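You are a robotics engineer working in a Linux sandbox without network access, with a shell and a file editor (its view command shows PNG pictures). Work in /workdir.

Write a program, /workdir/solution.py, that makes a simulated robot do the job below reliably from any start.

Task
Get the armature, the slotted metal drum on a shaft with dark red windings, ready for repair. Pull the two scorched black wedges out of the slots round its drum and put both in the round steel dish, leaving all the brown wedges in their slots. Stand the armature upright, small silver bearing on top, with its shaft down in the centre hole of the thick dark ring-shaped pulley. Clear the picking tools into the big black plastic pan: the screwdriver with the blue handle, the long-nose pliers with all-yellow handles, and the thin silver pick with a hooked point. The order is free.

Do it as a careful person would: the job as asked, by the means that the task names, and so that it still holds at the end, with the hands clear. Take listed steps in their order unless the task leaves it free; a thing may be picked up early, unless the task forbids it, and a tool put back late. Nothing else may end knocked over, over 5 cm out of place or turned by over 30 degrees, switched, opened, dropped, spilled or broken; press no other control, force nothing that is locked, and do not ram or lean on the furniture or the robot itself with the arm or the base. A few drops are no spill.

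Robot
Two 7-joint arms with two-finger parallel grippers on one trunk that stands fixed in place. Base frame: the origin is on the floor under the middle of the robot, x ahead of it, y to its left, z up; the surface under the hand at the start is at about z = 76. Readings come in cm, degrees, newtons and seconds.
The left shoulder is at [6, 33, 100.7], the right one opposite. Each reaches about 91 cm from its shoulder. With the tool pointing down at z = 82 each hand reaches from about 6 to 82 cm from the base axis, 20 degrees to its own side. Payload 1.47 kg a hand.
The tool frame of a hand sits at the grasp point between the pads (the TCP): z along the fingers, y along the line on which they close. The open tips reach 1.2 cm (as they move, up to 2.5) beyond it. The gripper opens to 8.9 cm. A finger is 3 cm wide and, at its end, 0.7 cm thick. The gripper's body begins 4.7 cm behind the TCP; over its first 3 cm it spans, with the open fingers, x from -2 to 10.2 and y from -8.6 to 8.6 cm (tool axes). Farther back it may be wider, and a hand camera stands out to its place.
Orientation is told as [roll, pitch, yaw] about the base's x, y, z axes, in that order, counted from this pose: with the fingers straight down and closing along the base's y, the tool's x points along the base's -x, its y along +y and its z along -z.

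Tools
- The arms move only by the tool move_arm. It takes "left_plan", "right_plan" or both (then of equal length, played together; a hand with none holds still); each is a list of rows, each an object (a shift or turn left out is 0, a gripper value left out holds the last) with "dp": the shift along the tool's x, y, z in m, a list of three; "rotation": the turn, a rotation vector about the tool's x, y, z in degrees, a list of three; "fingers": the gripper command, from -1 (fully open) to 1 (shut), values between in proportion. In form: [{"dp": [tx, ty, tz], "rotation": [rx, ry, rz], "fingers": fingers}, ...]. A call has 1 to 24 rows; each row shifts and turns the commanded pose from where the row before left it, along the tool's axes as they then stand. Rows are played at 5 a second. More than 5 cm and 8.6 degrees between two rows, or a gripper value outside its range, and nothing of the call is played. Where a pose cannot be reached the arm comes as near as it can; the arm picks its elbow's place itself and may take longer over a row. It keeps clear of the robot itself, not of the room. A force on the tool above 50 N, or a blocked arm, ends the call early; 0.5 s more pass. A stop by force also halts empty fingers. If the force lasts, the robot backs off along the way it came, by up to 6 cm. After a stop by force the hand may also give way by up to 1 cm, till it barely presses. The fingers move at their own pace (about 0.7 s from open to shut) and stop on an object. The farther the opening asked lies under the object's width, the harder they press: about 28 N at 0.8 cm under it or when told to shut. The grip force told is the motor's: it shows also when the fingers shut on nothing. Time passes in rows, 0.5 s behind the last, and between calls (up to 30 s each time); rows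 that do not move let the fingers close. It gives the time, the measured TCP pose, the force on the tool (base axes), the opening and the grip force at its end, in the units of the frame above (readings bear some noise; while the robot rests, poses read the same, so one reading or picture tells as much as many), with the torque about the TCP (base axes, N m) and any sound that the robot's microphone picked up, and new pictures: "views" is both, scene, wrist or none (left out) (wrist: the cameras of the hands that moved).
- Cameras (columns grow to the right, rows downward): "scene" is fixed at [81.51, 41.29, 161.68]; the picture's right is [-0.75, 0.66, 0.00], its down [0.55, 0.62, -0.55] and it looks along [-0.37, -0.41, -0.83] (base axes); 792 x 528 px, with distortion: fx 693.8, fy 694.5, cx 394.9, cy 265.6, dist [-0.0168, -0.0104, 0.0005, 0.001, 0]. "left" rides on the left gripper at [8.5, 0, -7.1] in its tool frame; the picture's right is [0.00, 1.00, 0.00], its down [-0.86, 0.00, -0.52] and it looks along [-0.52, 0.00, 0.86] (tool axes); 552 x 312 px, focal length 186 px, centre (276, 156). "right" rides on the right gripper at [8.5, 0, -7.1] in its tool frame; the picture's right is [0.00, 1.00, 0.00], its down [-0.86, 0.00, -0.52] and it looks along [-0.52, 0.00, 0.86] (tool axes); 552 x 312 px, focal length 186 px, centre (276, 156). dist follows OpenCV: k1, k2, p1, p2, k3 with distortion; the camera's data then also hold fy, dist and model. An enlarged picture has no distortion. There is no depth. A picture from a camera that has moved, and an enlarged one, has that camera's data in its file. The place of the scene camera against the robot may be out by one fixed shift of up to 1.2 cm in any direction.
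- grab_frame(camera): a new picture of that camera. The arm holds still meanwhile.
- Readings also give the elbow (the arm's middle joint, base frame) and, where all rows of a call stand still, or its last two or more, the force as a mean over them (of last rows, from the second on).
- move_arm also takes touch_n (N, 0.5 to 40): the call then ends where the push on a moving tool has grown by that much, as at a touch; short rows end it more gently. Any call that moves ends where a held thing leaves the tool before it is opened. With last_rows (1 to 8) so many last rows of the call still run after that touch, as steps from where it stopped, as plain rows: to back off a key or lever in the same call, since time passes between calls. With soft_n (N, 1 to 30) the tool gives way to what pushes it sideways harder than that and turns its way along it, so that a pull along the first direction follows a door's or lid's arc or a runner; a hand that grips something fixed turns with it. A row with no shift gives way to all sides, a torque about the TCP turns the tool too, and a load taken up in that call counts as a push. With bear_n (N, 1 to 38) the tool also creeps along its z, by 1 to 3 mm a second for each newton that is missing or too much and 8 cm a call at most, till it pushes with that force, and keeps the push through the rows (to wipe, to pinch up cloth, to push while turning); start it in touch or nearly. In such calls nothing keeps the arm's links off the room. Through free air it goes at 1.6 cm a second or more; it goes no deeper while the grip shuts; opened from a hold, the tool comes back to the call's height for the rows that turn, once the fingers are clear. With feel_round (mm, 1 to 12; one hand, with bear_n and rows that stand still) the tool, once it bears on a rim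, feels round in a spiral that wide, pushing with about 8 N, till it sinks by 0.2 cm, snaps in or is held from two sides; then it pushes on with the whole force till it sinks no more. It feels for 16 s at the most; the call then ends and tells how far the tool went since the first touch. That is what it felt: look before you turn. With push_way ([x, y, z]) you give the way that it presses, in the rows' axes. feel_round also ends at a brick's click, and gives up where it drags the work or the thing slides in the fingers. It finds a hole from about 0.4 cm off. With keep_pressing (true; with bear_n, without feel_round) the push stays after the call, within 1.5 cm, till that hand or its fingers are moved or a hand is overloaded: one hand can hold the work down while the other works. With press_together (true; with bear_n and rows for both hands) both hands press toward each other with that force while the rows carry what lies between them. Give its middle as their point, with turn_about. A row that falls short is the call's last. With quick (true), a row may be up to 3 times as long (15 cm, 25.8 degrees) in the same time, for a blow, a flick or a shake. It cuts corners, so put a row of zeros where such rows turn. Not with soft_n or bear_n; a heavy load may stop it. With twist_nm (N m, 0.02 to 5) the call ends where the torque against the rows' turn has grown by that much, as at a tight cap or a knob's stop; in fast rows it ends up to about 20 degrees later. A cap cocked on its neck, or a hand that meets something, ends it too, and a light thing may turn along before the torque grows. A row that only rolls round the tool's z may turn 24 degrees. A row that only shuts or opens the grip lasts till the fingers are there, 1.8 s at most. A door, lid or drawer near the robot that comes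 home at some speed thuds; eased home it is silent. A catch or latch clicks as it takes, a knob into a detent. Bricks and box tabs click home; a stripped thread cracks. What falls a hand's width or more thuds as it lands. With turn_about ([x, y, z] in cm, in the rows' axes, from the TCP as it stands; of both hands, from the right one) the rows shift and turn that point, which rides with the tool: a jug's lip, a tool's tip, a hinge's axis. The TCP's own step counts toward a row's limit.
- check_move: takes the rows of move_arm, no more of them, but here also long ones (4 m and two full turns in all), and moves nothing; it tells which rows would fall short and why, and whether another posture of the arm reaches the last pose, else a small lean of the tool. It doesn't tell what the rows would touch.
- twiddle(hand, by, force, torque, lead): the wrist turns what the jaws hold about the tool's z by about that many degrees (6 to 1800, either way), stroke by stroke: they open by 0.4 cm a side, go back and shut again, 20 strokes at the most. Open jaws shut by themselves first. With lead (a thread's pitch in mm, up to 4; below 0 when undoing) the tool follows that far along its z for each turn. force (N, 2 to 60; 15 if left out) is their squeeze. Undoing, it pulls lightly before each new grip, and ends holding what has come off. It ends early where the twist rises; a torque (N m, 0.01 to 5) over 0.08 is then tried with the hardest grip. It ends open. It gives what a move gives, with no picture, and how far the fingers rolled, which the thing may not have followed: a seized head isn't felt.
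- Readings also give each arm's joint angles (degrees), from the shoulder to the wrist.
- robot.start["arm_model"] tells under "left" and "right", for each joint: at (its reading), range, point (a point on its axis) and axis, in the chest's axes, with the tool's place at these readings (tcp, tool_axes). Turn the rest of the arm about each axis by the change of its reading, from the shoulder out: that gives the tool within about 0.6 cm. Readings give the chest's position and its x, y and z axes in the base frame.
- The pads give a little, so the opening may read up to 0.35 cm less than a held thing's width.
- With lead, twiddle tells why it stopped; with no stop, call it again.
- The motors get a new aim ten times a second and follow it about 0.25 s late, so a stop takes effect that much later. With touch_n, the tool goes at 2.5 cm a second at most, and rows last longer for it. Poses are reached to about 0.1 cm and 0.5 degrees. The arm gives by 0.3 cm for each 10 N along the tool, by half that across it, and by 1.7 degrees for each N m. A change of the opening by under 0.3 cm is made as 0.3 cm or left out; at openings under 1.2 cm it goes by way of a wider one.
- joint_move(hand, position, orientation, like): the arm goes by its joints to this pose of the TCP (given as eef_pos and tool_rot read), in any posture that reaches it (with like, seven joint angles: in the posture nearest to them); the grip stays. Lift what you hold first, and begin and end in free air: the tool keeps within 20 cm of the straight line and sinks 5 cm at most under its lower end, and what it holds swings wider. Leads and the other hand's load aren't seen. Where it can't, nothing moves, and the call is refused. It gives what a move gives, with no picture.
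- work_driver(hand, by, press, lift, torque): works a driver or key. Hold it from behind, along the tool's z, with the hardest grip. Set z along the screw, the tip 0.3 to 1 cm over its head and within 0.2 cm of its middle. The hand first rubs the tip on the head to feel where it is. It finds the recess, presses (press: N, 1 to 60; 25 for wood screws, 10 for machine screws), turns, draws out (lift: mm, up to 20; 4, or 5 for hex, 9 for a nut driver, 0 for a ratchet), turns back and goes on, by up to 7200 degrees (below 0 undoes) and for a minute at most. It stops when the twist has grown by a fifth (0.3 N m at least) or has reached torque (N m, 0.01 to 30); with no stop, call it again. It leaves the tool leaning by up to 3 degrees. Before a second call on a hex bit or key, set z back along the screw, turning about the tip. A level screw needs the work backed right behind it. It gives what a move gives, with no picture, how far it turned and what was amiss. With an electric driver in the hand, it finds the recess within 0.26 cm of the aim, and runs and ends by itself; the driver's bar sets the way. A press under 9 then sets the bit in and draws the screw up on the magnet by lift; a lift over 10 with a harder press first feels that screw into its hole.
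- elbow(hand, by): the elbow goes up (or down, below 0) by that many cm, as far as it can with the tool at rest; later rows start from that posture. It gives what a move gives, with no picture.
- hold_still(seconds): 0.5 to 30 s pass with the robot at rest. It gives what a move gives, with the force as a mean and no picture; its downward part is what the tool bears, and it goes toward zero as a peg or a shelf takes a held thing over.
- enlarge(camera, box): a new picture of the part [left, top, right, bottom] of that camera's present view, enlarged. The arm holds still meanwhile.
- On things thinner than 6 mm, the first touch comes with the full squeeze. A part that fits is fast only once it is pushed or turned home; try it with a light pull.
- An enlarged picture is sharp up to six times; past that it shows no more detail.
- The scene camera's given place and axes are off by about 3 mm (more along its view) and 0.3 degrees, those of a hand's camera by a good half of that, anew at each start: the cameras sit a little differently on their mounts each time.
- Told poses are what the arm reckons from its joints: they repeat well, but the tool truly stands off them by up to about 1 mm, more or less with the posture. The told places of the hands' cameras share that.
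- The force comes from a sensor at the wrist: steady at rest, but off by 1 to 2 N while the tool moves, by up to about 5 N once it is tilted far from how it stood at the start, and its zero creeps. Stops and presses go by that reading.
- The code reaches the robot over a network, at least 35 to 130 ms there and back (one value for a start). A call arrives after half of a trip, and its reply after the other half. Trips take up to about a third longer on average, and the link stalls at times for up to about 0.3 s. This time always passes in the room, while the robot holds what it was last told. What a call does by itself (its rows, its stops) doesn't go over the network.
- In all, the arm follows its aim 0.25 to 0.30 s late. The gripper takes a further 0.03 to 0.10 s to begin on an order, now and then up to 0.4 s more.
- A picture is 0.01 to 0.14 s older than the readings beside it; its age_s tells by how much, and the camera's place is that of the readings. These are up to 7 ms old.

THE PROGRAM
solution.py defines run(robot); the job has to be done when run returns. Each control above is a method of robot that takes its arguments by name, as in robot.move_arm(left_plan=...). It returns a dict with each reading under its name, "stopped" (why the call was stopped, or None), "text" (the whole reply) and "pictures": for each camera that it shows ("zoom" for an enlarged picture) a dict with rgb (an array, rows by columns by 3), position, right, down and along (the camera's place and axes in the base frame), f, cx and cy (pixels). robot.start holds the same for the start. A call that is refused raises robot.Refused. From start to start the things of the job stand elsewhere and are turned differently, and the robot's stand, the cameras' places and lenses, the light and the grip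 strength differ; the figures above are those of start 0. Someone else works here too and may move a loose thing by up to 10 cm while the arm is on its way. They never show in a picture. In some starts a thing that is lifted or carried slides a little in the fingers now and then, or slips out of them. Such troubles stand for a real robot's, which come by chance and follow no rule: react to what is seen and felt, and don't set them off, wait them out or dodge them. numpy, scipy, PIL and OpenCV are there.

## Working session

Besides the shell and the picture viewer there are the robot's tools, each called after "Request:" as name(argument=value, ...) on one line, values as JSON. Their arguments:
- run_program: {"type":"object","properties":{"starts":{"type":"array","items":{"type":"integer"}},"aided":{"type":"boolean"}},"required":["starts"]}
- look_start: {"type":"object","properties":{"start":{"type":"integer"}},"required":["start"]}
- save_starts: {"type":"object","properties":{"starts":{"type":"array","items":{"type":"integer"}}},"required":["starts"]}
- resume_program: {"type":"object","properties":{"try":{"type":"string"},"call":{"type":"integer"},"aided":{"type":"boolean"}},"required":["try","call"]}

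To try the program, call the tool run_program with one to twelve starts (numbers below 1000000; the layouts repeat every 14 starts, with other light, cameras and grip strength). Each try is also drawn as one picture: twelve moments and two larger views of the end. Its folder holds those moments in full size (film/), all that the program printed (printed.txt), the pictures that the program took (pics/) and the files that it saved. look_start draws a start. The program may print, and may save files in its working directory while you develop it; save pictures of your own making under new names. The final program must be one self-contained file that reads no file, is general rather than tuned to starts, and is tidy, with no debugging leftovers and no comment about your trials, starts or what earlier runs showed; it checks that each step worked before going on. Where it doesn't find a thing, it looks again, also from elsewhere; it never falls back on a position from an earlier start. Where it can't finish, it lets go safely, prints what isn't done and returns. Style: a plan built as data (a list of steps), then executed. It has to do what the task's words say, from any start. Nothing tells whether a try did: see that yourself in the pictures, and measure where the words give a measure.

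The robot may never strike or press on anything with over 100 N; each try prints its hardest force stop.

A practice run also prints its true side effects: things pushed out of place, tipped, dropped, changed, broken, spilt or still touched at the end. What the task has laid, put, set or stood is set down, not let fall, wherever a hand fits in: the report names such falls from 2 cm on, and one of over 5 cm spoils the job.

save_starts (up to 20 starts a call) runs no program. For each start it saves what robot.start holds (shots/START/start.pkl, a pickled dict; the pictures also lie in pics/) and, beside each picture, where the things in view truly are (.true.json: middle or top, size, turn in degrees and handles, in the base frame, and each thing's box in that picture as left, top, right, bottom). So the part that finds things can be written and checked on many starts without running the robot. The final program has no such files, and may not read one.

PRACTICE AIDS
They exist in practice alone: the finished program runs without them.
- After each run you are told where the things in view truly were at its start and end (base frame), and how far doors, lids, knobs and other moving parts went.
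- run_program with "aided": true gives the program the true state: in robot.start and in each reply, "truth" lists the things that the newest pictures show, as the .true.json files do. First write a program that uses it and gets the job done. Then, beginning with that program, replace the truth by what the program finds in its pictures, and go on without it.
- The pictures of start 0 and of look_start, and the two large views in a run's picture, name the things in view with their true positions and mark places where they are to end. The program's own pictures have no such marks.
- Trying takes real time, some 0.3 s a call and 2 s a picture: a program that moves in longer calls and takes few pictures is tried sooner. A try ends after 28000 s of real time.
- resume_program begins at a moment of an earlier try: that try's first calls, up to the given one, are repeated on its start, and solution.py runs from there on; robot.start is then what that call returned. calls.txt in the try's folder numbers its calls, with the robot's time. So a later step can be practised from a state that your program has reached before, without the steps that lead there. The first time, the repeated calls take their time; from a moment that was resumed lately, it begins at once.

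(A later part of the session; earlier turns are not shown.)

```bash
cd /workdir; cat src/f_routes.py src/g_eyes.py
```

```text
# --------------------------------------------------------------------------- grasps and routes

# Places along a thing to take it by, its widths there, their slack, the extra opening on the way down,
# how high above the bench the finger tips may stop, and where its middle is.
Grip = namedtuple("Grip", "stations widths slack spread highest middle")
GRIPS = {
    "screwdriver": Grip((-6.5, -5.0), (2.6, 2.6), 0.45, 1.1, 1.7, 0.0),
    "pliers": Grip((-3.2, -5.2), (3.8, 4.0), 0.55, 1.3, 0.85, -2.2),
    "pick": Grip((1.9, 0.6, 3.4), (0.85, 0.85, 0.85), 0.2, 1.5, 0.85, 0.6),
    "wedge": Grip((0.0,), (0.25,), 0.2, 1.4, 0.7, 0.0),
}
MAT = TABLE + 0.5
DISH_FLOOR = TABLE + 1.4
OVER_PULLEY = SEATED + 5.0      # heights of the armature's middle: with its shaft clear of the pulley,
OVER_MAT = SEATED + 2.4         # and clear of the small things on the mat
WEDGES_FACE = -135.0            # the azimuth from which one hand reaches both wedges while the other steadies
CARRY = TABLE + 8.0             # finger tips with a light thing in them pass over the rims at this height
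FINGER_WIDTH = 3.0
HAND_CORNERS = np.array([(x, s * y, z) for s in (-1, 1) for x, y, z in
                         [(2, 3, -4.7), (2, 7, -4.7), (-2, 3, -4.7), (-2, 7, -4.7), (6, 2, -4.7), (10, 2, -4.7),
                          (1.5, 4, -2), (-1.5, 4, -2)]])

Fetch = namedtuple("Fetch", "station way lean yaw")
Stand = namedtuple("Stand", "side slant camera_up yaw")
Pull = namedtuple("Pull", "tilt skew")


def flat_grasp(name, thing, how):
    """The pose in which the fingers straddle a thing that lies flat, their lowest corners on the mat."""
    grip = GRIPS[name]
    R = leaning(azimuth_of(thing.R[:, 0]) + how.way, how.lean)
    point = at_height(thing.p + grip.stations[how.station] * thing.R[:, 0], MAT)
    lowest_corner = FINGER_WIDTH * (0.5 * abs(R[2, 0]) * UP + 0.4 * R[2, 0] * R[:, 0] * [1, 1, 0])
    return Pose(point + lowest_corner - tip_reach(grip.widths[how.station]) * R[:, 2], R)


def flat_carry(name, thing, grasp, berth, yaw):
    """Lift the thing, draw it off the clutter toward the robot, then turn it and bring it over its berth."""
    rise = (CARRY + tip_reach(0) - grasp.p[2]) * UP
    lifted, middle = shifted(grasp, rise), thing.p + GRIPS[name].middle * thing.R[:, 0] + rise
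    inward = np.array([min(0.0, berth.p[0] + 12 - middle[0]), 0, 0])
    return [lifted, shifted(lifted, inward)] + swung(shifted(lifted, inward), middle + inward, yaw, at_height(berth.p, middle[2]))


def crowding(pose, armature):
    """A cost for a hand whose body comes close to the armature."""
    if armature is None:
        return 0.0
    corners = pose.p + HAND_CORNERS @ pose.R.T
    gap = min(np.linalg.norm(corners - armature.p - s * armature.R[:, 2], axis=1).min() - r
              for s, r in ((0.0, 4.0), (2.8, 1.6), (4.6, 1.2)))
    return 8.0 * max(0.0, 2.5 - gap)


def fetch_routes(rig, name, thing, berths, armature):
    routes = []
    stations = range(len(GRIPS[name].stations))
    for hand, station, way, lean in itertools.product(SIDE, stations, (0, 180), (0, 10, 18, 28, -15)):
        grasp = flat_grasp(name, thing, Fetch(station, way, lean, 0))
        hover = shifted(grasp, 6 * UP)
        cost = 3 * station + {0: 0, 10: 1, 18: 3, 28: 7, -15: 6}[lean] + crowding(grasp, armature)
        for berth in berths:
            for yaw in both_ways(azimuth_of(berth.R[:, 0]) - azimuth_of(thing.R[:, 0])):
                carry = flat_carry(name, thing, grasp, berth, yaw)
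                poses = [rig.over(hand, hover), hover, grasp] + carry + [shifted(carry[-1], -8 * UP)]
                routes.append(Route(hand, poses, cost + abs(yaw) / 90, Fetch(station, way, lean, round(yaw))))
    return routes


def side_frame(armature, side):
    """The armature's axes, the first pointing to the side that the hand comes from: the top of a lying one."""
    return frame(armature.R[:, 2], UP if side is None else heading(side))


def drum_grasp(armature, how):
    """The pose with the fingers on two sides of the drum and the hand slanting off the armature's axis."""
    R = side_frame(armature, how.side) @ turn([0, 1, 0], how.slant)
    tips = armature.p - 0.13 * armature.R[:, 2] - 1.1 * R[:, 2] - 0.4 * R[:, 0]
    return Pose(tips + tip_reach(2 * DRUM_RADIUS) * R[:, 2], frame(-R[:, 2], R[:, 0] * (-1 if how.camera_up else 1)))


def facing(armature, side):
    """The azimuth to which the hand's side of the armature points once it has been tipped upright."""
    return azimuth_of(-armature.R[:, 2]) if side is None else side


def carried(grasp, thing, goal):
    """Where the hand that holds the thing so has to be for the thing to be at goal."""
    Q = goal.R @ thing.R.T
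    return Pose(goal.p + Q @ (grasp.p - thing.p), Q @ grasp.R)


def scrapes(pose):
    """Whether the body of the hand comes down among the things on the mat."""
    return (pose.p + HAND_CORNERS @ pose.R.T)[:, 2].min() < TABLE + 2.8 or pose.R[2, 2] > -0.45


def upright_carry(arm, armature, grasp, pulley, how):
    """Lift the armature, turn it where the arm has room, and hold it upright just short of the pulley."""
    near_pulley = flat_distance(armature.p, pulley.p) < 11.5
    middle = at_height(armature.p, OVER_PULLEY if near_pulley else LYING + 2.6)
    lifted = shifted(grasp, middle - armature.p)
    turning = swung(lifted, middle, how.yaw, middle)
    inward = max((arm.drawn_in(pose, 2.0).p - pose.p for pose in turning), key=np.linalg.norm)
    short = at_height(pulley.p, OVER_PULLEY if near_pulley else OVER_MAT) + 12 * unit((middle + inward - pulley.p) * [1, 1, 0])
    goal = Pose(short, frame(UP, heading(facing(armature, how.side) + how.yaw)))
    upright = carried(grasp, Pose(armature.p, side_frame(armature, how.side)), goal)
    return [lifted] + [shifted(pose, inward) for pose in [lifted] + turning] + [upright]


def stand_routes(rig, armature, pulley, wedges):
    """Ways to stand the armature in the pulley, cheapest where its scorched wedges come to face the hands."""
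    sides = range(120, 241, 20) if stands(armature) else [None]
    routes = []
    for hand, side, slant, camera_up in itertools.product(SIDE, sides, (45, 53, 37, 60), (True, False)):
        grasp = drum_grasp(armature, Stand(side, slant, camera_up, 0))
        hover, held = backed(grasp, 7), Pose(armature.p, side_frame(armature, side))
        offset = azimuth_of(np.sum(wedges, axis=0) @ held.R) if len(wedges) else 0.0
        for end in WEDGES_FACE - 9 + np.array([0, -8, 8, -18, -30, -45, -60, -80, 20]):
            seated = carried(grasp, held, Pose(at_height(pulley.p, SEATED), frame(UP, heading(end))))
            if scrapes(grasp) or scrapes(seated):
                continue
            for yaw in both_ways(end - facing(armature, side)):
                how = Stand(side, slant, camera_up, round(yaw))
                poses = ([rig.over(hand, hover), hover, grasp] + upright_carry(rig.arms[hand], armature, grasp, pulley, how)
                         + [shifted(seated, (OVER_PULLEY - SEATED) * UP), seated])
                miss = abs(wrap(end + offset - WEDGES_FACE))
                cost = 20 * np.tanh(miss / 70) + abs(yaw) / 90 + abs(slant - 45) / 5 + 6 * (not camera_up)
                routes.append(Route(hand, poses, cost, how))
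    return routes


def righting_carry(armature, grasp):
    """Lift the armature a little and tip it till its bearing is the higher end."""
    goal = Pose(at_height(armature.p, LYING + 2), turn(UP, azimuth_of(armature.R[:, 2])) @ turn([0, 1, 0], RESTING_TILTS[0]))
    held = Pose(armature.p, side_frame(armature, None))
    return [shifted(grasp, goal.p - armature.p), carried(grasp, held, Pose(goal.p, side_frame(goal, None)))]


def righting_routes(rig, armature):
    routes = []
    for hand, slant, camera_up in itertools.product(SIDE, (70, 80, 90, 100, 112), (True, False)):
        how = Stand(None, slant, camera_up, 0)
        grasp = drum_grasp(armature, how)
        hover, way = backed(grasp, 7), righting_carry(armature, grasp)
        laid = shifted(way[-1], -2 * UP)
        if not scrapes(grasp) and not scrapes(laid):
            routes.append(Route(hand, [rig.over(hand, hover), hover, grasp] + way + [laid], abs(slant - 90) / 5, how))
    return routes


def wedge_grasp(armature, out, how):
    """The pose with the finger tips against the drum's upper edge, on either side of a wedge."""
    R = leaning(azimuth_of(-out) + how.skew, how.tilt)
    edge = armature.p + DRUM_RADIUS * out + DRUM_TOP * armature.R[:, 2]
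    return Pose(edge + 0.33 * R[:, 0] - (tip_reach(0) - 0.03) * R[:, 2], R)


def wedge_carry(grasp, out, berth, release):
    """Draw the wedge up out of its slot and away from the armature, and bring it over its berth."""
    drawn = shifted(grasp, 1.6 * UP)
    return [drawn, shifted(drawn, 5 * out), Pose(at_height(berth, CARRY) - tip_reach(0) * release[:, 2], release)]


def pull_routes(rig, armature, out, berth):
    routes = []
    for hand, tilt, skew, lean in itertools.product(SIDE, (45, 54, 62), (0, -9, 9), (0, 22)):
        how = Pull(tilt, skew)
        grasp = wedge_grasp(armature, out, how)
        hover = backed(grasp, 2)
        outward = azimuth_of(berth - rig.arms[hand].shoulder)
        carry = wedge_carry(grasp, out, berth, leaning(outward + 20 * (not lean) * np.sign(wrap(azimuth_of(-out) - outward)), lean))
        viewpoint = shifted(grasp, 11 * out + 4 * UP)
        poses = [rig.over(hand, viewpoint), viewpoint, hover, grasp] + carry + [shifted(carry[-1], -8 * UP)]
        routes.append(Route(hand, poses, (tilt - 45) / 4 + abs(skew) + lean / 10 + 8 * (hand == "left"), how))
    return routes


def bearing_grasp(armature, R):
    """The pose with the lower corners of the fingers on the bearing."""
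    upward = R[:, 0] * np.sign(R[2, 0])
    return Pose(armature.p + 3.7 * armature.R[:, 2] + 1.5 * upward - 2.2 * R[:, 2], R)


def steady_routes(rig, hand, armature, other_heading):
    """Ways to take the standing armature by its bearing, well aside of the other hand."""
    routes = []
    for apart, tilt, camera_up in itertools.product((90, 100, 115), (50, 60, 40), (False, True)):
        R = leaning(other_heading - SIDE[hand] * apart, tilt)
        grasp = bearing_grasp(armature, R if camera_up else rolled(R))
        hover = backed(grasp, 7)
        cost = abs(apart - 100) / 5 + abs(tilt - 50) / 4 + 10 * camera_up
        routes.append(Route(hand, [rig.over(hand, hover), hover, grasp], cost))
    return routes

# --------------------------------------------------------------------------- looking

BALL = unit([np.roll((0, a, b), k) for a in (-1, 1) for b in (-1.62, 1.62) for k in range(3)])
MIDDLE_OF_BENCH = np.array([52.0, 0.0, TABLE])
SURVEYS = [[(34, 26), (64, 20)], [(44, 38), (58, 6), (30, 8)]]     # places to look down from, on each hand's side
SURE_OF_ARMATURE, SURE_OF_WEDGE = 0.37, 0.5


def finger_screens(pose, opening):
    inner, tip = opening / 2 - 0.1, tip_reach(opening) + 0.1
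    outline = [(inner, tip), (inner + 1, tip), (inner, tip - 4), (inner + 3.6, tip - 4), (inner + 4.2, -4.7), (inner, -4.7)]
    clouds = [[(x, s * y, z) for x in (-1.7, 1.7) for y, z in outline] for s in (-1, 1)]
    clouds.append([(x, y, -4.7) for x in (-2, 2.4) for y in (-9, 9)])
    return [pose.p + np.array(cloud) @ pose.R.T for cloud in clouds]


def looking_down(eye, azimuth, tilt=0.0):
    """The pose of a hand whose camera is at eye and looks down, tipped by tilt toward azimuth."""
    R = leaning(azimuth, CAMERA_LEAN + tilt)
    return Pose(eye - R @ CAMERA_IN_TOOL, R)


Slot = namedtuple("Slot", "score way")


class Eyes:
    """Finds things with the cameras and remembers where each was seen last."""

    def __init__(self, rig):
        self.rig, self.known, self.overview = rig, {}, []
        self.vain_searches = Counter()
        self.first = dict(rig.robot.start["pictures"])
        self.first_poses = {hand: rig.pose(hand) for hand in SIDE}

    # ----- pictures

    def screens(self, camera):
        clouds = []
        for hand, arm in self.rig.arms.items():
            clouds += finger_screens(self.rig.pose(hand), self.rig.opening(hand))
            if hand != camera:
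                centres, radii = arm.balls(self.rig.posture(hand))
                clouds += [centre + 0.85 * radius * BALL for centre, radius in zip(centres[0, :-1], radii)]
        return clouds

    def frame(self, camera):
        return View(self.rig.call("grab_frame", camera=camera)["pictures"][camera], self.screens(camera))

    def zoom(self, camera, centre, radius):
        """A picture enlarged so far that it just holds a ball of this radius."""
        lens, size = View(self.first[camera]), np.array(self.first[camera]["rgb"].shape[1::-1])
        point = centre if camera == "scene" else carried(Pose(centre, np.eye(3)), self.rig.pose(camera), self.first_poses[camera]).p
        corners = np.clip(lens.project(point + radius * 1.15 * BALL), 0, size)
        part = np.clip(np.max(np.ptp(corners, axis=0) / size), 1 / 6, 1)
        if part > 0.9:
            return self.frame(camera)
        corner = np.clip((corners.min(axis=0) + corners.max(axis=0) - part * size) / 2, 0, size - part * size)
        reply = self.rig.call("enlarge", camera=camera, box=np.concatenate([corner, corner + part * size]).round(1).tolist())
        return View(reply["pictures"]["zoom"], self.screens(camera))

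    def bring_camera(self, routes):
        """Begin the best of the routes, with the other hand out of the way; gives the hand."""
        route, _ = self.rig.best(routes)
        self.rig.make_room(route)
        self.rig.begin([route])
        self.rig.set_opening(route.hand, FULL_OPENING)
        return route.hand

    def look_down_on(self, point):
        routes = []
        for hand, aside, short in itertools.product(SIDE, (0, -25, 25), (4, 10, 18)):
            azimuth = azimuth_of(point - self.rig.arms[hand].shoulder) + aside
            eye = at_height(point, CRUISE + 11) - short * heading(azimuth)
            pose = looking_down(eye, azimuth, short - 4)
            if aside == 0 and short == 4 and self.rig.is_at(hand, pose, within=5, turned=12):
                return hand
            routes.append(Route(hand, [pose], short + abs(aside) / 8 + flat_distance(self.rig.pose(hand).p, point) / 15))
        return self.bring_camera(routes)

    def survey(self, round_):
        """Picture the whole bench from above; the second round does it from other places and with the scene camera."""
        self.overview = []
        for hand in SIDE:
            self.rig.park(hand)
        if round_:
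            self.overview.append(self.frame("scene"))
        for hand, side in SIDE.items():
            for x, y in SURVEYS[round_]:
                poses = [looking_down(np.array([x, side * y, CRUISE + 13]), side * aside) for aside in (0, -25, 25)]
                self.bring_camera([Route(hand, [pose], 2 * k) for k, pose in enumerate(poses)])
                self.overview.append(self.frame(hand))

    # ----- things

    @staticmethod
    def candidates(name, views, centre, radius, count):
        if name == "armature":
            return [s.pose for s in spot_windings(views, centre, radius, count) if s.score > 0.08]
        if name == "wedge":
            return [s.pose for view in views for s in spot_wedges(view, at_height(centre, MAT), radius, False)][:count]
        sightings = [s for s in spot_flat(name, views, centre, radius, count * (3 if SHAPES[name].tells else 1)) if s.score > 0.2]
        if SHAPES[name].tells:
            sightings = best_first(measure_flat(name, views, s.pose) for s in sightings)
        return [s.pose for s in sightings[:count]]

    def examine(self, name, camera, guess):
        """Take a close look at a place; gives the thing's pose if it is there."""
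        if name == "armature":
            view = self.zoom(camera, guess.p, 8.0)
            sighting = pose_armature(view, spot_windings([view], guess.p, 5, 1)[0].pose.p)
            return sighting.pose if sighting.score >= SURE_OF_ARMATURE else None
        centre = at_height(guess.p, SHAPES[name].height)
        view = self.zoom(camera, centre, extent(name) + 2)
        if name == "wedge":
            sightings = spot_wedges(view, centre, 2, False)
        else:
            sightings = [measure_flat(name, [view], spot_flat(name, [view], centre, 3, 1)[0].pose)]
        return next((s.pose for s in sightings if s.score >= SURE_OF_SHAPE), None)

    def watch(self, name, camera, guess):
        """Look for a thing at and round a place without moving; gives its pose if it is there."""
        found = self.examine(name, camera, guess)
        if found is None:
            for other in self.candidates(name, [self.frame(camera)], guess.p, 14, 3):
                found = found or self.examine(name, camera, other)
        if found:
            self.known[name] = found
        return found

    def guesses(self, name):
        """Places to look for a thing: where it was seen last, then the likeliest in ever fresher surveys."""
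        if name in self.known:
            yield self.known.pop(name)
        for round_ in ([None] if self.overview else []) + [0, 1]:
            if round_ is not None:
                self.survey(round_)
            yield from self.candidates(name, self.overview, MIDDLE_OF_BENCH, 56, 3)

    def find(self, name):
        """The pose of a thing, from a fresh look at it from above."""
        for guess in self.guesses(name) if self.vain_searches[name] < 2 else ():
            try:
                found = self.watch(name, self.look_down_on(guess.p), guess)
            except OutOfReach:
                continue
            if found:
                return found
        self.vain_searches[name] += 1
        raise Lost(f"the {name} is nowhere to be seen")

    def recall(self, name):
        return self.known[name] if name in self.known else self.find(name)

    def confirm(self, name, hand):
        """The pose of a thing that the hand has come near."""
        found = self.watch(name, hand, self.known[name]) or self.watch(name, "scene", self.known[name])
        if found is None:
            raise Setback(f"the {name} is no longer where it was")
        return found

    def follow(self, name, hand):
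        """The pose of the thing that the hand has come to put its load in: the known one, if the view bears it out."""
        known = self.known[name]
        sighting = measure_flat(name, [self.zoom(hand, known.p, extent(name) + 2)], known)
        if sighting.score >= 0.85 * SURE_OF_SHAPE and flat_distance(sighting.pose.p, known.p) < 0.5 + 0.1 * extent(name):
            return known
        return self.confirm(name, hand)

    def armature_at(self, camera, guess, give):
        """The pose of the armature if it is about at guess."""
        sighting = measure_armature(self.zoom(camera, guess.p + guess.R[:, 2], 6.5), guess, give)
        if sighting.score < 0.85 * SURE_OF_ARMATURE:
            raise Setback("the armature is not where it should be")
        return sighting.pose

    def slots_from(self, hand, within):
        """The slots within an angle of a hand's camera: how clearly a wedge sticks out of each, and its direction."""
        known = self.known["armature"]
        guess, give = (level(known.p, SEATED), 0.12) if stands(known) else (known, 0.3)
        armature = self.known["armature"] = self.armature_at(hand, guess, give)
        eye = self.rig.pose(hand).p + self.rig.pose(hand).R @ CAMERA_IN_TOOL
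        R = frame(armature.R[:, 2], eye - armature.p)
        directions, signs = wedge_signs(self.zoom(hand, armature.p + R @ [3.2, 0, 0.7], 2.6), armature)
        return best_first(Slot(sign, way) for sign, way in zip(signs, directions) if way @ R[:, 0] > np.cos(np.radians(within)))

    def look_across(self, armature, side):
        """Bring a camera to where it sees a side of the armature well, at a slant to its axis."""
        routes = []
        for hand, aside, slant in itertools.product(SIDE, (0, -15, 15), (50, 62, 42)):
            back = frame(armature.R[:, 2], side) @ turn(UP, aside) @ turn([0, 1, 0], slant)[:, 2]
            eye = armature.p + back * (CRUISE + 9 - armature.p[2]) / max(back[2], 0.55)
            tilt = np.degrees(np.arccos(back[2]))
            azimuth = azimuth_of(-back if tilt > 20 else eye - self.rig.arms[hand].shoulder)
            pose = looking_down(at_height(eye, CRUISE + 11), azimuth, max(0.0, tilt - 25))
            routes.append(Route(hand, [pose], abs(aside) / 5 + abs(slant - 50) / 5))
        return self.bring_camera(routes)

    def wedges(self, wanted, empty=()):
        """Directions to the scorched wedges that stick out of the armature; looks round it till enough are seen.

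        Slots at which the fingers have closed on nothing count for less."""
        armature, found = self.known["armature"], []
        sides = [heading(WEDGES_FACE + by) for by in (24, -24, 70, -70, -115)] if stands(armature) else [UP]
        for side in sides:
            if len(found) >= wanted:
                break
            try:
                slots = self.slots_from(self.look_across(armature, side), 32 if stands(armature) else 42)
            except Setback:
                continue
            for score, way in slots:
                if score - 0.2 * sum(way @ other > 0.985 for other in empty) >= SURE_OF_WEDGE and all(way @ other < 0.93 for other in found):
                    found.append(way)
        return found[:wanted]

    def wedges_in_dish(self):
        floor = at_height(self.find("dish").p, DISH_FLOOR)
        return len(spot_wedges(self.zoom(self.look_down_on(floor), floor, 7), floor, 5.4, True))

    def loose_wedge(self, near):
        """Whether a wedge lies loose about there."""
        hand = self.look_down_on(near)
        ahead = heading(azimuth_of(self.rig.pose(hand).R[:, 0]))
        for along, across in ((0, 0), (-8, 0), (8, 0), (0, -14), (0, 14)):
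            tile = at_height(near, MAT) + along * ahead + across * np.cross(UP, ahead)
            for guess in self.candidates("wedge", [self.zoom(hand, tile, 5)], tile, 9, 3):
                found = self.examine("wedge", hand, guess)
                if found:
                    self.known["wedge"] = found
                    return True
        return False

    def bare_spot(self):
        """A wide empty place on the bench that both hands reach."""
        between = np.array([40.0, 0.0, TABLE])
        patch = Patch([self.frame(self.look_down_on(between))], level(between, TABLE), 32, 2)
        light = patch.maps["light"]
        bare = (patch.clear == 0) | (np.abs(light - np.percentile(light[patch.clear > 0], 70)) < 0.3)
        room = cv2.distanceTransform(bare.astype(np.uint8), cv2.DIST_L2, 5) / patch.scale
        for name in ("dish", "pan"):
            room = np.minimum(room, np.linalg.norm(patch.points - level(self.recall(name).p, TABLE).p, axis=-1) - extent(name))
        worth = np.minimum(room, 12) - 0.1 * np.linalg.norm(patch.points - between, axis=-1)
        column, row = peaks(patch.within(worth.astype(np.float32), 16), 1, 1)[0]
        return patch.points[row, column]
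```

```bash
cd /workdir; cat src/h_job.py src/i_plan.py
```

```text
# --------------------------------------------------------------------------- the work

ARMATURE_WEIGHT = 5.0
LANES = {"screwdriver": (0.0, 1.2), "pliers": (1.8, -3.0), "pick": (0.0, 4.4)}     # along and across the pan


def berths(name, holder, occupied):
    """The poses in which a thing's middle may be laid in the pan or the dish."""
    if name == "wedge":
        spot = at_height(holder.p, DISH_FLOOR) + 2.2 * heading(-90 + 180 * occupied + 90 * (occupied // 2))
        return [Pose(spot, turn(UP, yaw)) for yaw in range(0, 360, 45)]
    R = turn(UP, wrap(azimuth_of(holder.R[:, 0]) - 45, 180) + 45)
    along, across = LANES[name]
    return [Pose(at_height(holder.p, TABLE + 0.4) + across * R[:, 1] + along * way[:, 0], way) for way in (R, rolled(R))]


def has_moved(before, after):
    return flat_distance(before.p, after.p) > 2.0


Load = namedtuple("Load", "name hand width trail")      # the trail leads from where the thing can be put back


class Job:
    def __init__(self, robot):
        self.rig = Rig(robot)
        self.eyes = Eyes(self.rig)
        self.load = None
        self.tried = []             # the ways begun so far; a new try prefers another
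        self.pulled = 0             # wedges that are out of their slots,
        self.laid = 0               # that have been set down in the dish,
        self.in_dish = 0            # and that were last seen there
        self.tried_slots = []       # directions from the armature's axis in which the fingers have been at work
        self.mishaps = []           # where a wedge may lie loose, the latest place first

    # ----- shared moves

    def begin(self, topic, routes):
        """Bring a hand to the start of the best route, with the other one out of the way."""
        def repeats(route):
            return self.tried.count((topic, route.hand, route.detail[:-1]))

        route, _ = self.rig.best([route._replace(cost=route.cost + 3 * repeats(route)) for route in routes])
        self.tried.append((topic, route.hand, route.detail[:-1]))
        self.rig.park(OTHER[route.hand])
        return self.rig.begin([route])

    def feel(self, hand, pose, force=3.0, step=0.3):
        """Creep to a pose; gives how far short of it a touch ended the move."""
        self.rig.slide(hand, [pose], step=step, swing=3.0, touch_n=force)
        return float(np.linalg.norm(self.rig.pose(hand).p - pose.p))

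    def approach(self, hand, pose):
        if self.feel(hand, pose, 4.0, 1.5) > 1.0:
            raise Setback("the hand met something on its way")

    def clasp(self, hand, width, slack):
        got = self.rig.set_opening(hand, 0)
        if abs(got - width) > slack:
            self.rig.set_opening(hand, got + 1.2)
            raise Setback(f"the fingers closed to {got:.2f} cm, not on something {width} cm wide")
        return got

    def note_whereabouts(self):
        """Remember that the load has come down below the hand."""
        below = level(self.rig.pose(self.load.hand).p, TABLE)
        self.eyes.known[self.load.name] = below
        if self.load.name in ("wedge", "armature"):
            self.mishaps.insert(0, below.p)

    def check_hold(self, stopped):
        name, hand, width, _ = self.load
        if "left the tool" in (stopped or "") or self.rig.opening(hand) < 0.6 * width - 0.03:
            self.note_whereabouts()
            self.load = None
            raise Setback(f"the {name} slipped out of the fingers")

    def carry(self, poses, step=2.0):
        hand = self.load.hand
        stopped = self.rig.slide(hand, poses, step=step, swing=6.0)
        self.check_hold(stopped)
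        if stopped or not self.rig.is_at(hand, poses[-1], within=1.0):
            self.load.trail.extend(poses[:np.argmin([distance(pose, self.rig.pose(hand)) for pose in poses])])
            raise Setback(f"the carry fell short: {stopped or 'out of reach'}")
        self.load.trail.extend(poses)

    def lower(self, depth, force):
        """Take the load down till it rests, about depth lower; gives by how much it came to rest too high."""
        start = self.rig.pose(self.load.hand)
        self.check_hold(self.rig.slide(self.load.hand, [shifted(start, -(depth + 1.2) * UP)], step=0.35, touch_n=force))
        return depth - start.p[2] + self.rig.pose(self.load.hand).p[2]

    def let_go(self, hand, spread):
        self.rig.set_opening(hand, min(FULL_OPENING, self.rig.opening(hand) + spread))
        self.load = None

    def put_back(self):
        """Take the load back the way it came, and set it down."""
        hand, trail = self.load.hand, self.load.trail
        self.rig.slide(hand, trail[:0:-1], step=1.5, swing=6.0, touch_n=10.0)
        here = self.rig.pose(hand)
        self.feel(hand, Pose(at_height(here.p, TABLE + 1.5), here.R), 3.0)
        self.note_whereabouts()
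        self.let_go(hand, 1.3)

    def withdraw(self):
        """Put down what is still held, and bring both hands up clear of everything."""
        if self.load:
            self.put_back()
        for hand in SIDE:
            here = self.rig.pose(hand)
            if here.p[2] < CRUISE - 1:
                if self.rig.is_gripping(hand):
                    self.let_go(hand, 1.6)
                away = unit(UP - here.R[:, 2]) if here.R[2, 2] < -0.8 else -here.R[:, 2]
                self.rig.slide(hand, [shifted(here, 7 * away)], step=1.5)
                self.rig.rise(hand)

    def lay_in(self, holder, berth):
        """Set the load down at the berth that it has been brought over, following the holder if that has moved."""
        name, hand = self.load.name, self.load.hand
        for _ in range(3 if holder else 0):
            options = berths(name, self.eyes.follow(holder, hand), self.laid)
            before, berth = berth, max(options, key=lambda option: option.R[:, 0] @ berth.R[:, 0])
            if flat_distance(before.p, berth.p) < 0.5:
                break
            self.carry([carried(self.rig.pose(hand), before, berth)])
        if self.lower(CARRY - berth.p[2], 1.5 if name == "wedge" else 4.0) > 2.8:
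            self.eyes.known.pop(holder, None)
            raise Setback(f"the {name} came down on something")
        if name == "wedge" and not holder:
            self.note_whereabouts()
        self.let_go(hand, 1.4 if name == "wedge" else 0.9)
        self.eyes.known[name] = Pose(berth.p - GRIPS[name].middle * berth.R[:, 0], berth.R)
        self.laid += holder == "dish"

    # ----- things that lie flat

    def fetch(self, name, holder):
        """Pick a thing up and lay it in the holder, or half way there if no one hand reaches both."""
        rig, eyes, grip = self.rig, self.eyes, GRIPS[name]
        thing, places = eyes.known[name], berths(name, eyes.recall(holder), self.laid)
        try:
            route = self.begin(name, fetch_routes(rig, name, thing, places, eyes.known.get("armature")))
        except OutOfReach:
            holder, spot = None, eyes.bare_spot()
            places = [Pose(spot, turn(UP, yaw)) for yaw in (0, 180)]
            route = self.begin(name, fetch_routes(rig, name, thing, places, eyes.known.get("armature")))
        hand, how = route.hand, route.detail
        berth = max(places, key=lambda place: place.R[:, 0] @ turn(UP, how.yaw) @ thing.R[:, 0])

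        rig.set_opening(hand, FULL_OPENING)
        self.approach(hand, route.poses[1])
        seen = eyes.confirm(name, hand)
        swivel = wrap(azimuth_of(seen.R[:, 0]) - azimuth_of(thing.R[:, 0]), SHAPES[name].period)
        if has_moved(thing, seen) or abs(swivel) > 15:
            raise Setback(f"the {name} has been moved")
        thing = Pose(seen.p, turn(UP, swivel) @ thing.R)
        grasp = flat_grasp(name, thing, how)
        rig.set_opening(hand, grip.widths[how.station] + grip.spread)
        self.approach(hand, shifted(grasp, 3.5 * UP))
        self.feel(hand, shifted(grasp, -0.9 * UP))
        if MAT + rig.pose(hand).p[2] - grasp.p[2] > TABLE + grip.highest:
            raise Setback(f"the fingers did not get down beside the {name}")
        rig.slide(hand, [shifted(rig.pose(hand), min(0.1, grip.widths[0] / 20) * UP)])
        self.load = Load(name, hand, self.clasp(hand, grip.widths[how.station], grip.slack), [rig.pose(hand)])
        self.carry(flat_carry(name, thing, rig.pose(hand), berth, how.yaw - swivel))
        self.lay_in(holder, berth)

    def tool_is_in_pan(self, name):
        tool, pan = self.eyes.find(name), self.eyes.recall("pan")
        if flat_distance(tool.p, pan.p) < 25:
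            pan = self.eyes.find("pan")
        along, across, _ = (tool.p + GRIPS[name].middle * tool.R[:, 0] - pan.p) @ pan.R
        return abs(along) < 9.5 and abs(across) < 6.8

    def clear_tool(self, name):
        self.fetch(name, "pan")

    # ----- the armature

    def armature_stands(self):
        pulley, armature = self.eyes.recall("pulley"), self.eyes.find("armature")
        return stands(armature) and flat_distance(armature.p, pulley.p) < 1.7

    def take_armature(self, route):
        """Grip the armature by its drum and see that it comes up; gives where it lay and the grasp."""
        rig, hand = self.rig, route.hand
        rig.set_opening(hand, FULL_OPENING)
        self.approach(hand, route.poses[1])
        armature = self.eyes.armature_at(hand, self.eyes.known["armature"], 0.3)
        if has_moved(self.eyes.known["armature"], armature):
            raise Setback("the armature has been moved")
        grasp = drum_grasp(armature, route.detail)
        self.approach(hand, backed(grasp, 5.5))
        unladen = rig.rest(hand)
        if self.feel(hand, grasp) > 0.6:
            raise Setback("the fingers met something on the way down")
        self.load = Load("armature", hand, self.clasp(hand, 2 * DRUM_RADIUS, 0.4), [grasp])
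        self.tried_slots, self.eyes.overview = [], []
        self.carry([shifted(grasp, 0.9 * UP)], step=0.3)
        if (unladen - rig.rest(hand))[2] < 0.65 * ARMATURE_WEIGHT:
            raise Setback("the armature slid in the fingers instead of coming up")
        return armature, grasp

    def right_armature(self):
        """Lay the armature down again with its bearing as the higher end."""
        route = self.begin("righting", righting_routes(self.rig, self.eyes.known["armature"]))
        self.carry(righting_carry(*self.take_armature(route)), step=1.5)
        self.lower(2.0, 4.0)
        self.let_go(route.hand, FULL_OPENING)

    def stand_armature(self, wedges=None):
        rig, eyes = self.rig, self.eyes
        if eyes.known["armature"].R[2, 2] < -0.3:
            return self.right_armature()
        wedges = eyes.wedges(2 - self.pulled) if wedges is None else wedges
        pulley = eyes.recall("pulley")
        try:
            route = self.begin("armature", stand_routes(rig, eyes.known["armature"], pulley, wedges))
        except OutOfReach:
            if eyes.known["armature"].R[2, 2] > 0.3:
                raise
            return self.right_armature()
        hand = route.hand
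        armature, grasp = self.take_armature(route)
        self.carry(upright_carry(rig.arms[hand], armature, grasp, pulley, route.detail), step=1.5)

        pulley = eyes.follow("pulley", hand)
        here = rig.pose(hand)
        held = eyes.armature_at(hand, carried(armature, grasp, here), 1.5)
        held = Pose(held.p, frame(held.R[:, 2], -here.R[:, 2]))
        above = carried(here, held, Pose(at_height(pulley.p, OVER_PULLEY), frame(UP, held.R[:, 0])))
        self.carry([Pose(at_height(here.p, above.p[2]), above.R), above], step=1.5)
        if self.lower(OVER_PULLEY - SEATED, 4.0) > 2.2:
            eyes.known.pop("pulley")
            raise Setback("the shaft missed the hole")
        self.let_go(hand, FULL_OPENING)
        eyes.known["armature"] = level(pulley.p, SEATED)

    # ----- the wedges

    def dish_holds(self, count):
        if self.pulled >= count:
            self.in_dish = self.eyes.wedges_in_dish()
        return self.in_dish >= count

    def loose_wedge(self):
        """Whether a wedge lies loose at the place of some mishap."""
        return any(self.eyes.loose_wedge(place) for place in self.mishaps[:3])

    def clear_wedge(self, _count):
        """Bring one more wedge to the dish: one that has fallen, else one from its slot."""
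        if self.pulled > self.in_dish and self.loose_wedge():
            return self.fetch("wedge", "dish")
        if self.pulled == 2:
            raise Lost("a wedge is nowhere to be seen")
        if not self.armature_stands():
            return self.stand_armature()
        wedges = self.eyes.wedges(1, self.tried_slots)
        if wedges:
            try:
                return self.pull_wedge(wedges[0])
            except OutOfReach:
                self.withdraw()
        elif self.pulled == self.in_dish and self.loose_wedge():
            self.pulled += 1
            return self.fetch("wedge", "dish")
        self.stand_armature(wedges or [heading(WEDGES_FACE + 160)])

    def steady(self, hand, other_heading):
        """Take the armature by its bearing, if that is within reach."""
        try:
            route = self.rig.begin(steady_routes(self.rig, hand, level(self.eyes.known["armature"].p, SEATED), other_heading))
        except OutOfReach:
            return
        self.rig.set_opening(hand, 4.4)
        self.approach(hand, route.poses[1])
        if self.feel(hand, route.poses[2]) > 0.8:
            raise Setback("the fingers met something on the way to the bearing")
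        self.clasp(hand, 2.4, 0.45)

    def pull_wedge(self, out):
        rig, eyes = self.rig, self.eyes
        berth = berths("wedge", eyes.recall("dish"), self.laid)[0]
        route = self.begin("pull", pull_routes(rig, level(eyes.known["armature"].p, SEATED), unit(out * [1, 1, 0]), berth.p))
        hand = route.hand
        rig.set_opening(hand, FULL_OPENING)
        self.approach(hand, route.poses[1])
        self.steady(OTHER[hand], azimuth_of(-out))
        self.tried_slots.append(out)
        slots = eyes.slots_from(hand, 30)
        if not slots or slots[0].score < 0.6 * SURE_OF_WEDGE:
            raise Setback("the wedge is not where it seemed to be")
        out = unit(slots[0].way * [1, 1, 0])
        grasp = wedge_grasp(level(eyes.known["armature"].p, SEATED), out, route.detail)
        rig.set_opening(hand, 1.7)
        self.approach(hand, backed(grasp, 1.6))
        self.feel(hand, backed(grasp, -0.8), 1.5, 0.2)
        rig.slide(hand, [backed(rig.pose(hand), 0.14)])
        width = self.clasp(hand, 0.25, 0.19)

        way = wedge_carry(rig.pose(hand), out, berth.p, route.poses[-1].R)
        rig.slide(hand, way[:1], step=0.2)
        if rig.opening(hand) < 0.5 * width:
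            self.mishaps.insert(0, rig.pose(hand).p + 4 * out)
            raise Setback("the fingers slid off the wedge")
        self.pulled, self.load = self.pulled + 1, Load("wedge", hand, width, [])
        self.carry(way[1:])
        self.load.trail.clear()
        self.lay_in("dish", berth)

# --------------------------------------------------------------------------- the plan

Step = namedtuple("Step", "goal check action arguments")
PLAN = [
    Step("the armature stands upright in the pulley", Job.armature_stands, Job.stand_armature, ()),
    Step("one scorched wedge lies in the dish", Job.dish_holds, Job.clear_wedge, (1,)),
    Step("both scorched wedges lie in the dish", Job.dish_holds, Job.clear_wedge, (2,)),
    Step("the pick lies in the pan", Job.tool_is_in_pan, Job.clear_tool, ("pick",)),
    Step("the screwdriver lies in the pan", Job.tool_is_in_pan, Job.clear_tool, ("screwdriver",)),
    Step("the pliers lie in the pan", Job.tool_is_in_pan, Job.clear_tool, ("pliers",)),
    Step("the armature still stands in the pulley", Job.armature_stands, Job.stand_armature, ()),
]
TRIES = 6


def carry_out(job, step):
    """Act till the step's check holds; gives whether it does."""
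    tries = 0
    while tries <= TRIES:
        try:
            if step.check(job, *step.arguments):
                return True
            if tries < TRIES:
                step.action(job, *step.arguments)
        except Setback as setback:
            print(f"Setback on the way to '{step.goal}': {setback}.")
            tries += 2 * isinstance(setback, Lost)
        job.withdraw()
        tries += 1
    return False


def run(robot):
    job = Job(robot)
    undone = [step for step in PLAN if not carry_out(job, step)]
    for hand in SIDE:
        job.rig.park(hand)
    print("Not done: " + "; ".join(step.goal for step in undone) + "." if undone else "The job is done.")
```

```bash
cd /workdir; cat dev/probe.py; ls dev; cat dev/ed.py dev/show.py
```

```text
# ===== DEV PROBE (not part of the final program)
import pickle, time as _time, sys as _sys
NAMES = dict(pliers='long nose pliers', pick='hook pick', pan='drain pan', dish='steel parts dish', pulley='pulley bore', wedge='scorched slot wedge')
def LOG(*a): print(*[np.round(x, 2).tolist() if isinstance(x, (float, np.floating, np.ndarray)) else x for x in a], file=open('log.txt', 'a'))
def true_pose(name, t):
    c = np.array(t.get('centre', t.get('top')), float); R = turn(UP, t['yaw'])
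    if name in ('armature', 'wedge'): R = R @ turn([0, 1, 0], t['tilt'])
    if name == 'pliers': c = c + R @ [2.23, 0.68, 0.1]
    if name == 'pick': c = c + R @ [-0.35, -0.33, 0]
    return Pose(c, R)
class DEV: n = 0; truth = {}; wedges = []; last = None; rig = None; ctx = ''
_call = Rig.call
def call(self, control, **a):
    DEV.rig = self
    try: r = _call(self, control, **a)
    except Setback as e: LOG('  REFUSED', str(e)[:150]); raise
    if r.get('stopped') and 'as much as was asked' not in r['stopped']: LOG('  STOP', r['stopped'][:90])
    if control in ('grab_frame', 'enlarge'):
        DEV.last = r
        tr = r.get('truth', [])
        for t in tr:
            if 'yaw' in t and t['name'] not in ('slot wedge', 'scorched slot wedge', 'wire scrap', 'screw'):
                o = DEV.truth.get(t['name']); c = t.get('centre', t.get('top'))
                if o and np.linalg.norm(np.subtract(o.get('centre', o.get('top')), c)) > 0.6: LOG('   ~', t['name'], o.get('centre', o.get('top')), o['yaw'], '->', c, t['yaw'], t.get('tilt'))
                DEV.truth[t['name']] = t
        DEV.wedges = [t for t in tr if t['name'] == 'scorched slot wedge']
    return r
Rig.call = call
_vinit = View.__init__
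def vinit(self, picture, screens=()):
    _vinit(self, picture, screens)
    if len(screens):
        DEV.n += 1; self.id = DEV.n
        f = _sys._getframe(2); names = []
        while f and len(names) < 5: names.append(f.f_code.co_name + ':' + str(f.f_locals.get('name', '')) ); f = f.f_back
        pic = dict(picture); pic['rgb'] = cv2.imencode('.png', picture['rgb'][..., ::-1])[1]
        pickle.dump(dict(pic=pic, screens=screens, truth=dict(DEV.truth), seen=[t['name'] for t in DEV.last.get('truth', [])], wedges=DEV.wedges, ctx=names, poses={h: tuple(DEV.rig.pose(h)) for h in SIDE}, open={h: DEV.rig.opening(h) for h in SIDE}), open('v%03d.pkl' % DEV.n, 'wb'))
View.__init__ = vinit
def err(name, pose):
    t = DEV.truth.get(NAMES.get(name, name))
    if name == 'wedge': t = min(DEV.wedges, key=lambda t: flat_distance(t['centre'], pose.p), default=None)
    if not t: return ['at', pose.p]
    tp = true_pose(name, t)
    b = DEV.truth.get('armature bearing')
    if name == 'armature' and b and abs(np.linalg.norm(np.subtract(b['centre'], tp.p)) - 4.35) < .4: tp = Pose(tp.p, frame(np.subtract(b['centre'], tp.p), [1, .1, 0]))
    if name == 'armature': return ['err', pose.p - tp.p, round(float(np.degrees(np.arccos(min(1, pose.R[:, 2] @ tp.R[:, 2])))), 1)]
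    return ['err', (pose.p - tp.p)[:2], round(float(wrap(azimuth_of(pose.R[:, 0]) - t['yaw'] if name != 'wedge' else azimuth_of(pose.R[:, 0]) - azimuth_of(tp.R[:, 2]), SHAPES[name].period or 1e-3)))]
def logged(fn, fmt):
    def g(*a, **k):
        r = fn(*a, **k); x = fmt(r, *a, **k)
        if x: LOG(*x)
        return r
    return g
measure_flat = logged(measure_flat, lambda r, name, v, g: _sys._getframe(2).f_code.co_name != '<genexpr>' and ['  v%d' % DEV.n, name, float(r.score), *err(name, r.pose), ' '.join('%.2f' % c for c in DEV.cov) if SHAPES[name].tells else ''])
pose_armature = logged(pose_armature, lambda r, *a: ['  v%d' % DEV.n, 'armature', float(r.score), *err('armature', r.pose)])
measure_armature = logged(measure_armature, lambda r, *a: _sys._getframe(2).f_code.co_name == 'armature_at' and ['  v%d' % DEV.n, 'armature_at', float(r.score), *err('armature', r.pose)])
def _ws(r, view, arm):
    d, sg = r; R = frame(arm.R[:, 2], view.eye - arm.p); t = DEV.truth.get('armature')
    tw = [round(azimuth_of((np.array(w['centre']) - t['centre']) @ R)) for w in DEV.wedges if t and np.linalg.norm(np.array(w['centre']) - t['centre']) < 4.5]
    return ['  signs', ' '.join('%d:%.2f' % (azimuth_of(x @ R), y) for x, y in zip(d, sg)), 'true', tw]
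_cov = tell_margins
def tell_margins(*a):
    DEV.cov = _cov(*a); return DEV.cov
spot_wedges = logged(spot_wedges, lambda r, v, c, *a: ['  v%d' % DEV.n, 'wedges', *[(round(float(x.score), 2), x.pose.p[:2].round(1).tolist()) for x in r], 'true', [w['centre'] for w in DEV.wedges]])
wedge_signs = logged(wedge_signs, _ws)
Job.begin = logged(Job.begin, lambda r, self, topic, routes: ['ROUTE', topic, r.hand, tuple(r.detail), 't', round(self.rig.now['time_s'])])
Job.feel = logged(Job.feel, lambda r, self, hand, *a: r > 0.15 and ['  feel', hand, r, 'z', self.rig.pose(hand).p[2]])
Job.clasp = logged(Job.clasp, lambda r, self, hand, *a: ['  clasp', hand, r])
Job.lower = logged(Job.lower, lambda r, self, depth, *a: ['  lower', self.load.name, 'high by', r])
Rig.rest = logged(Rig.rest, lambda r, *a: ['  rest', r])
Eyes.survey = logged(Eyes.survey, lambda r, self, k: ['SURVEY', k])
_print = print
def print(*a, **k):
    if 'file' not in k: LOG('PRINT', *a)
    _print(*a, **k)
base.py
dbg.py
ed.py
eyes_truth.py
kin.py
load.py
mont.py
old_job.py
probe.py
reach.py
show.py
t1.py
t2.py
t3.py
t4.py
weval.py
wset.py
wv.py
def edit(p,*pairs):
    p='/workdir/src/'+p; s=open(p).read()
    for a,b in pairs:
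        if isinstance(a,tuple):
            i=s.index(a[0]); j=s.index(a[1],i) if a[1] else len(s); s=s[:i]+b+s[j:]
        else:
            assert a in s,(p,a); s=s.replace(a,b)
    open(p,'w').write(s)
import sys,pickle,cv2,numpy as np
d=sys.argv[1]; cols=3; ims=[]
for k in sys.argv[2:]:
    dd,k=(k.split(':') if ':' in k else (d,k))
    v=pickle.load(open(f'/workdir/runs/{dd}/v{int(k):03d}.pkl','rb')); im=cv2.imdecode(v['pic']['rgb'],1)
    im=cv2.resize(im,(552,int(552*im.shape[0]/im.shape[1])))[:312]; cv2.putText(im,f'{dd} v{k}',(4,14),0,.45,(0,255,255),1); ims.append(im)
while len(ims)%cols: ims.append(0*ims[0])
cv2.imwrite('/tmp/a.png',np.vstack([np.hstack(ims[i:i+cols]) for i in range(0,len(ims),cols)]))
```

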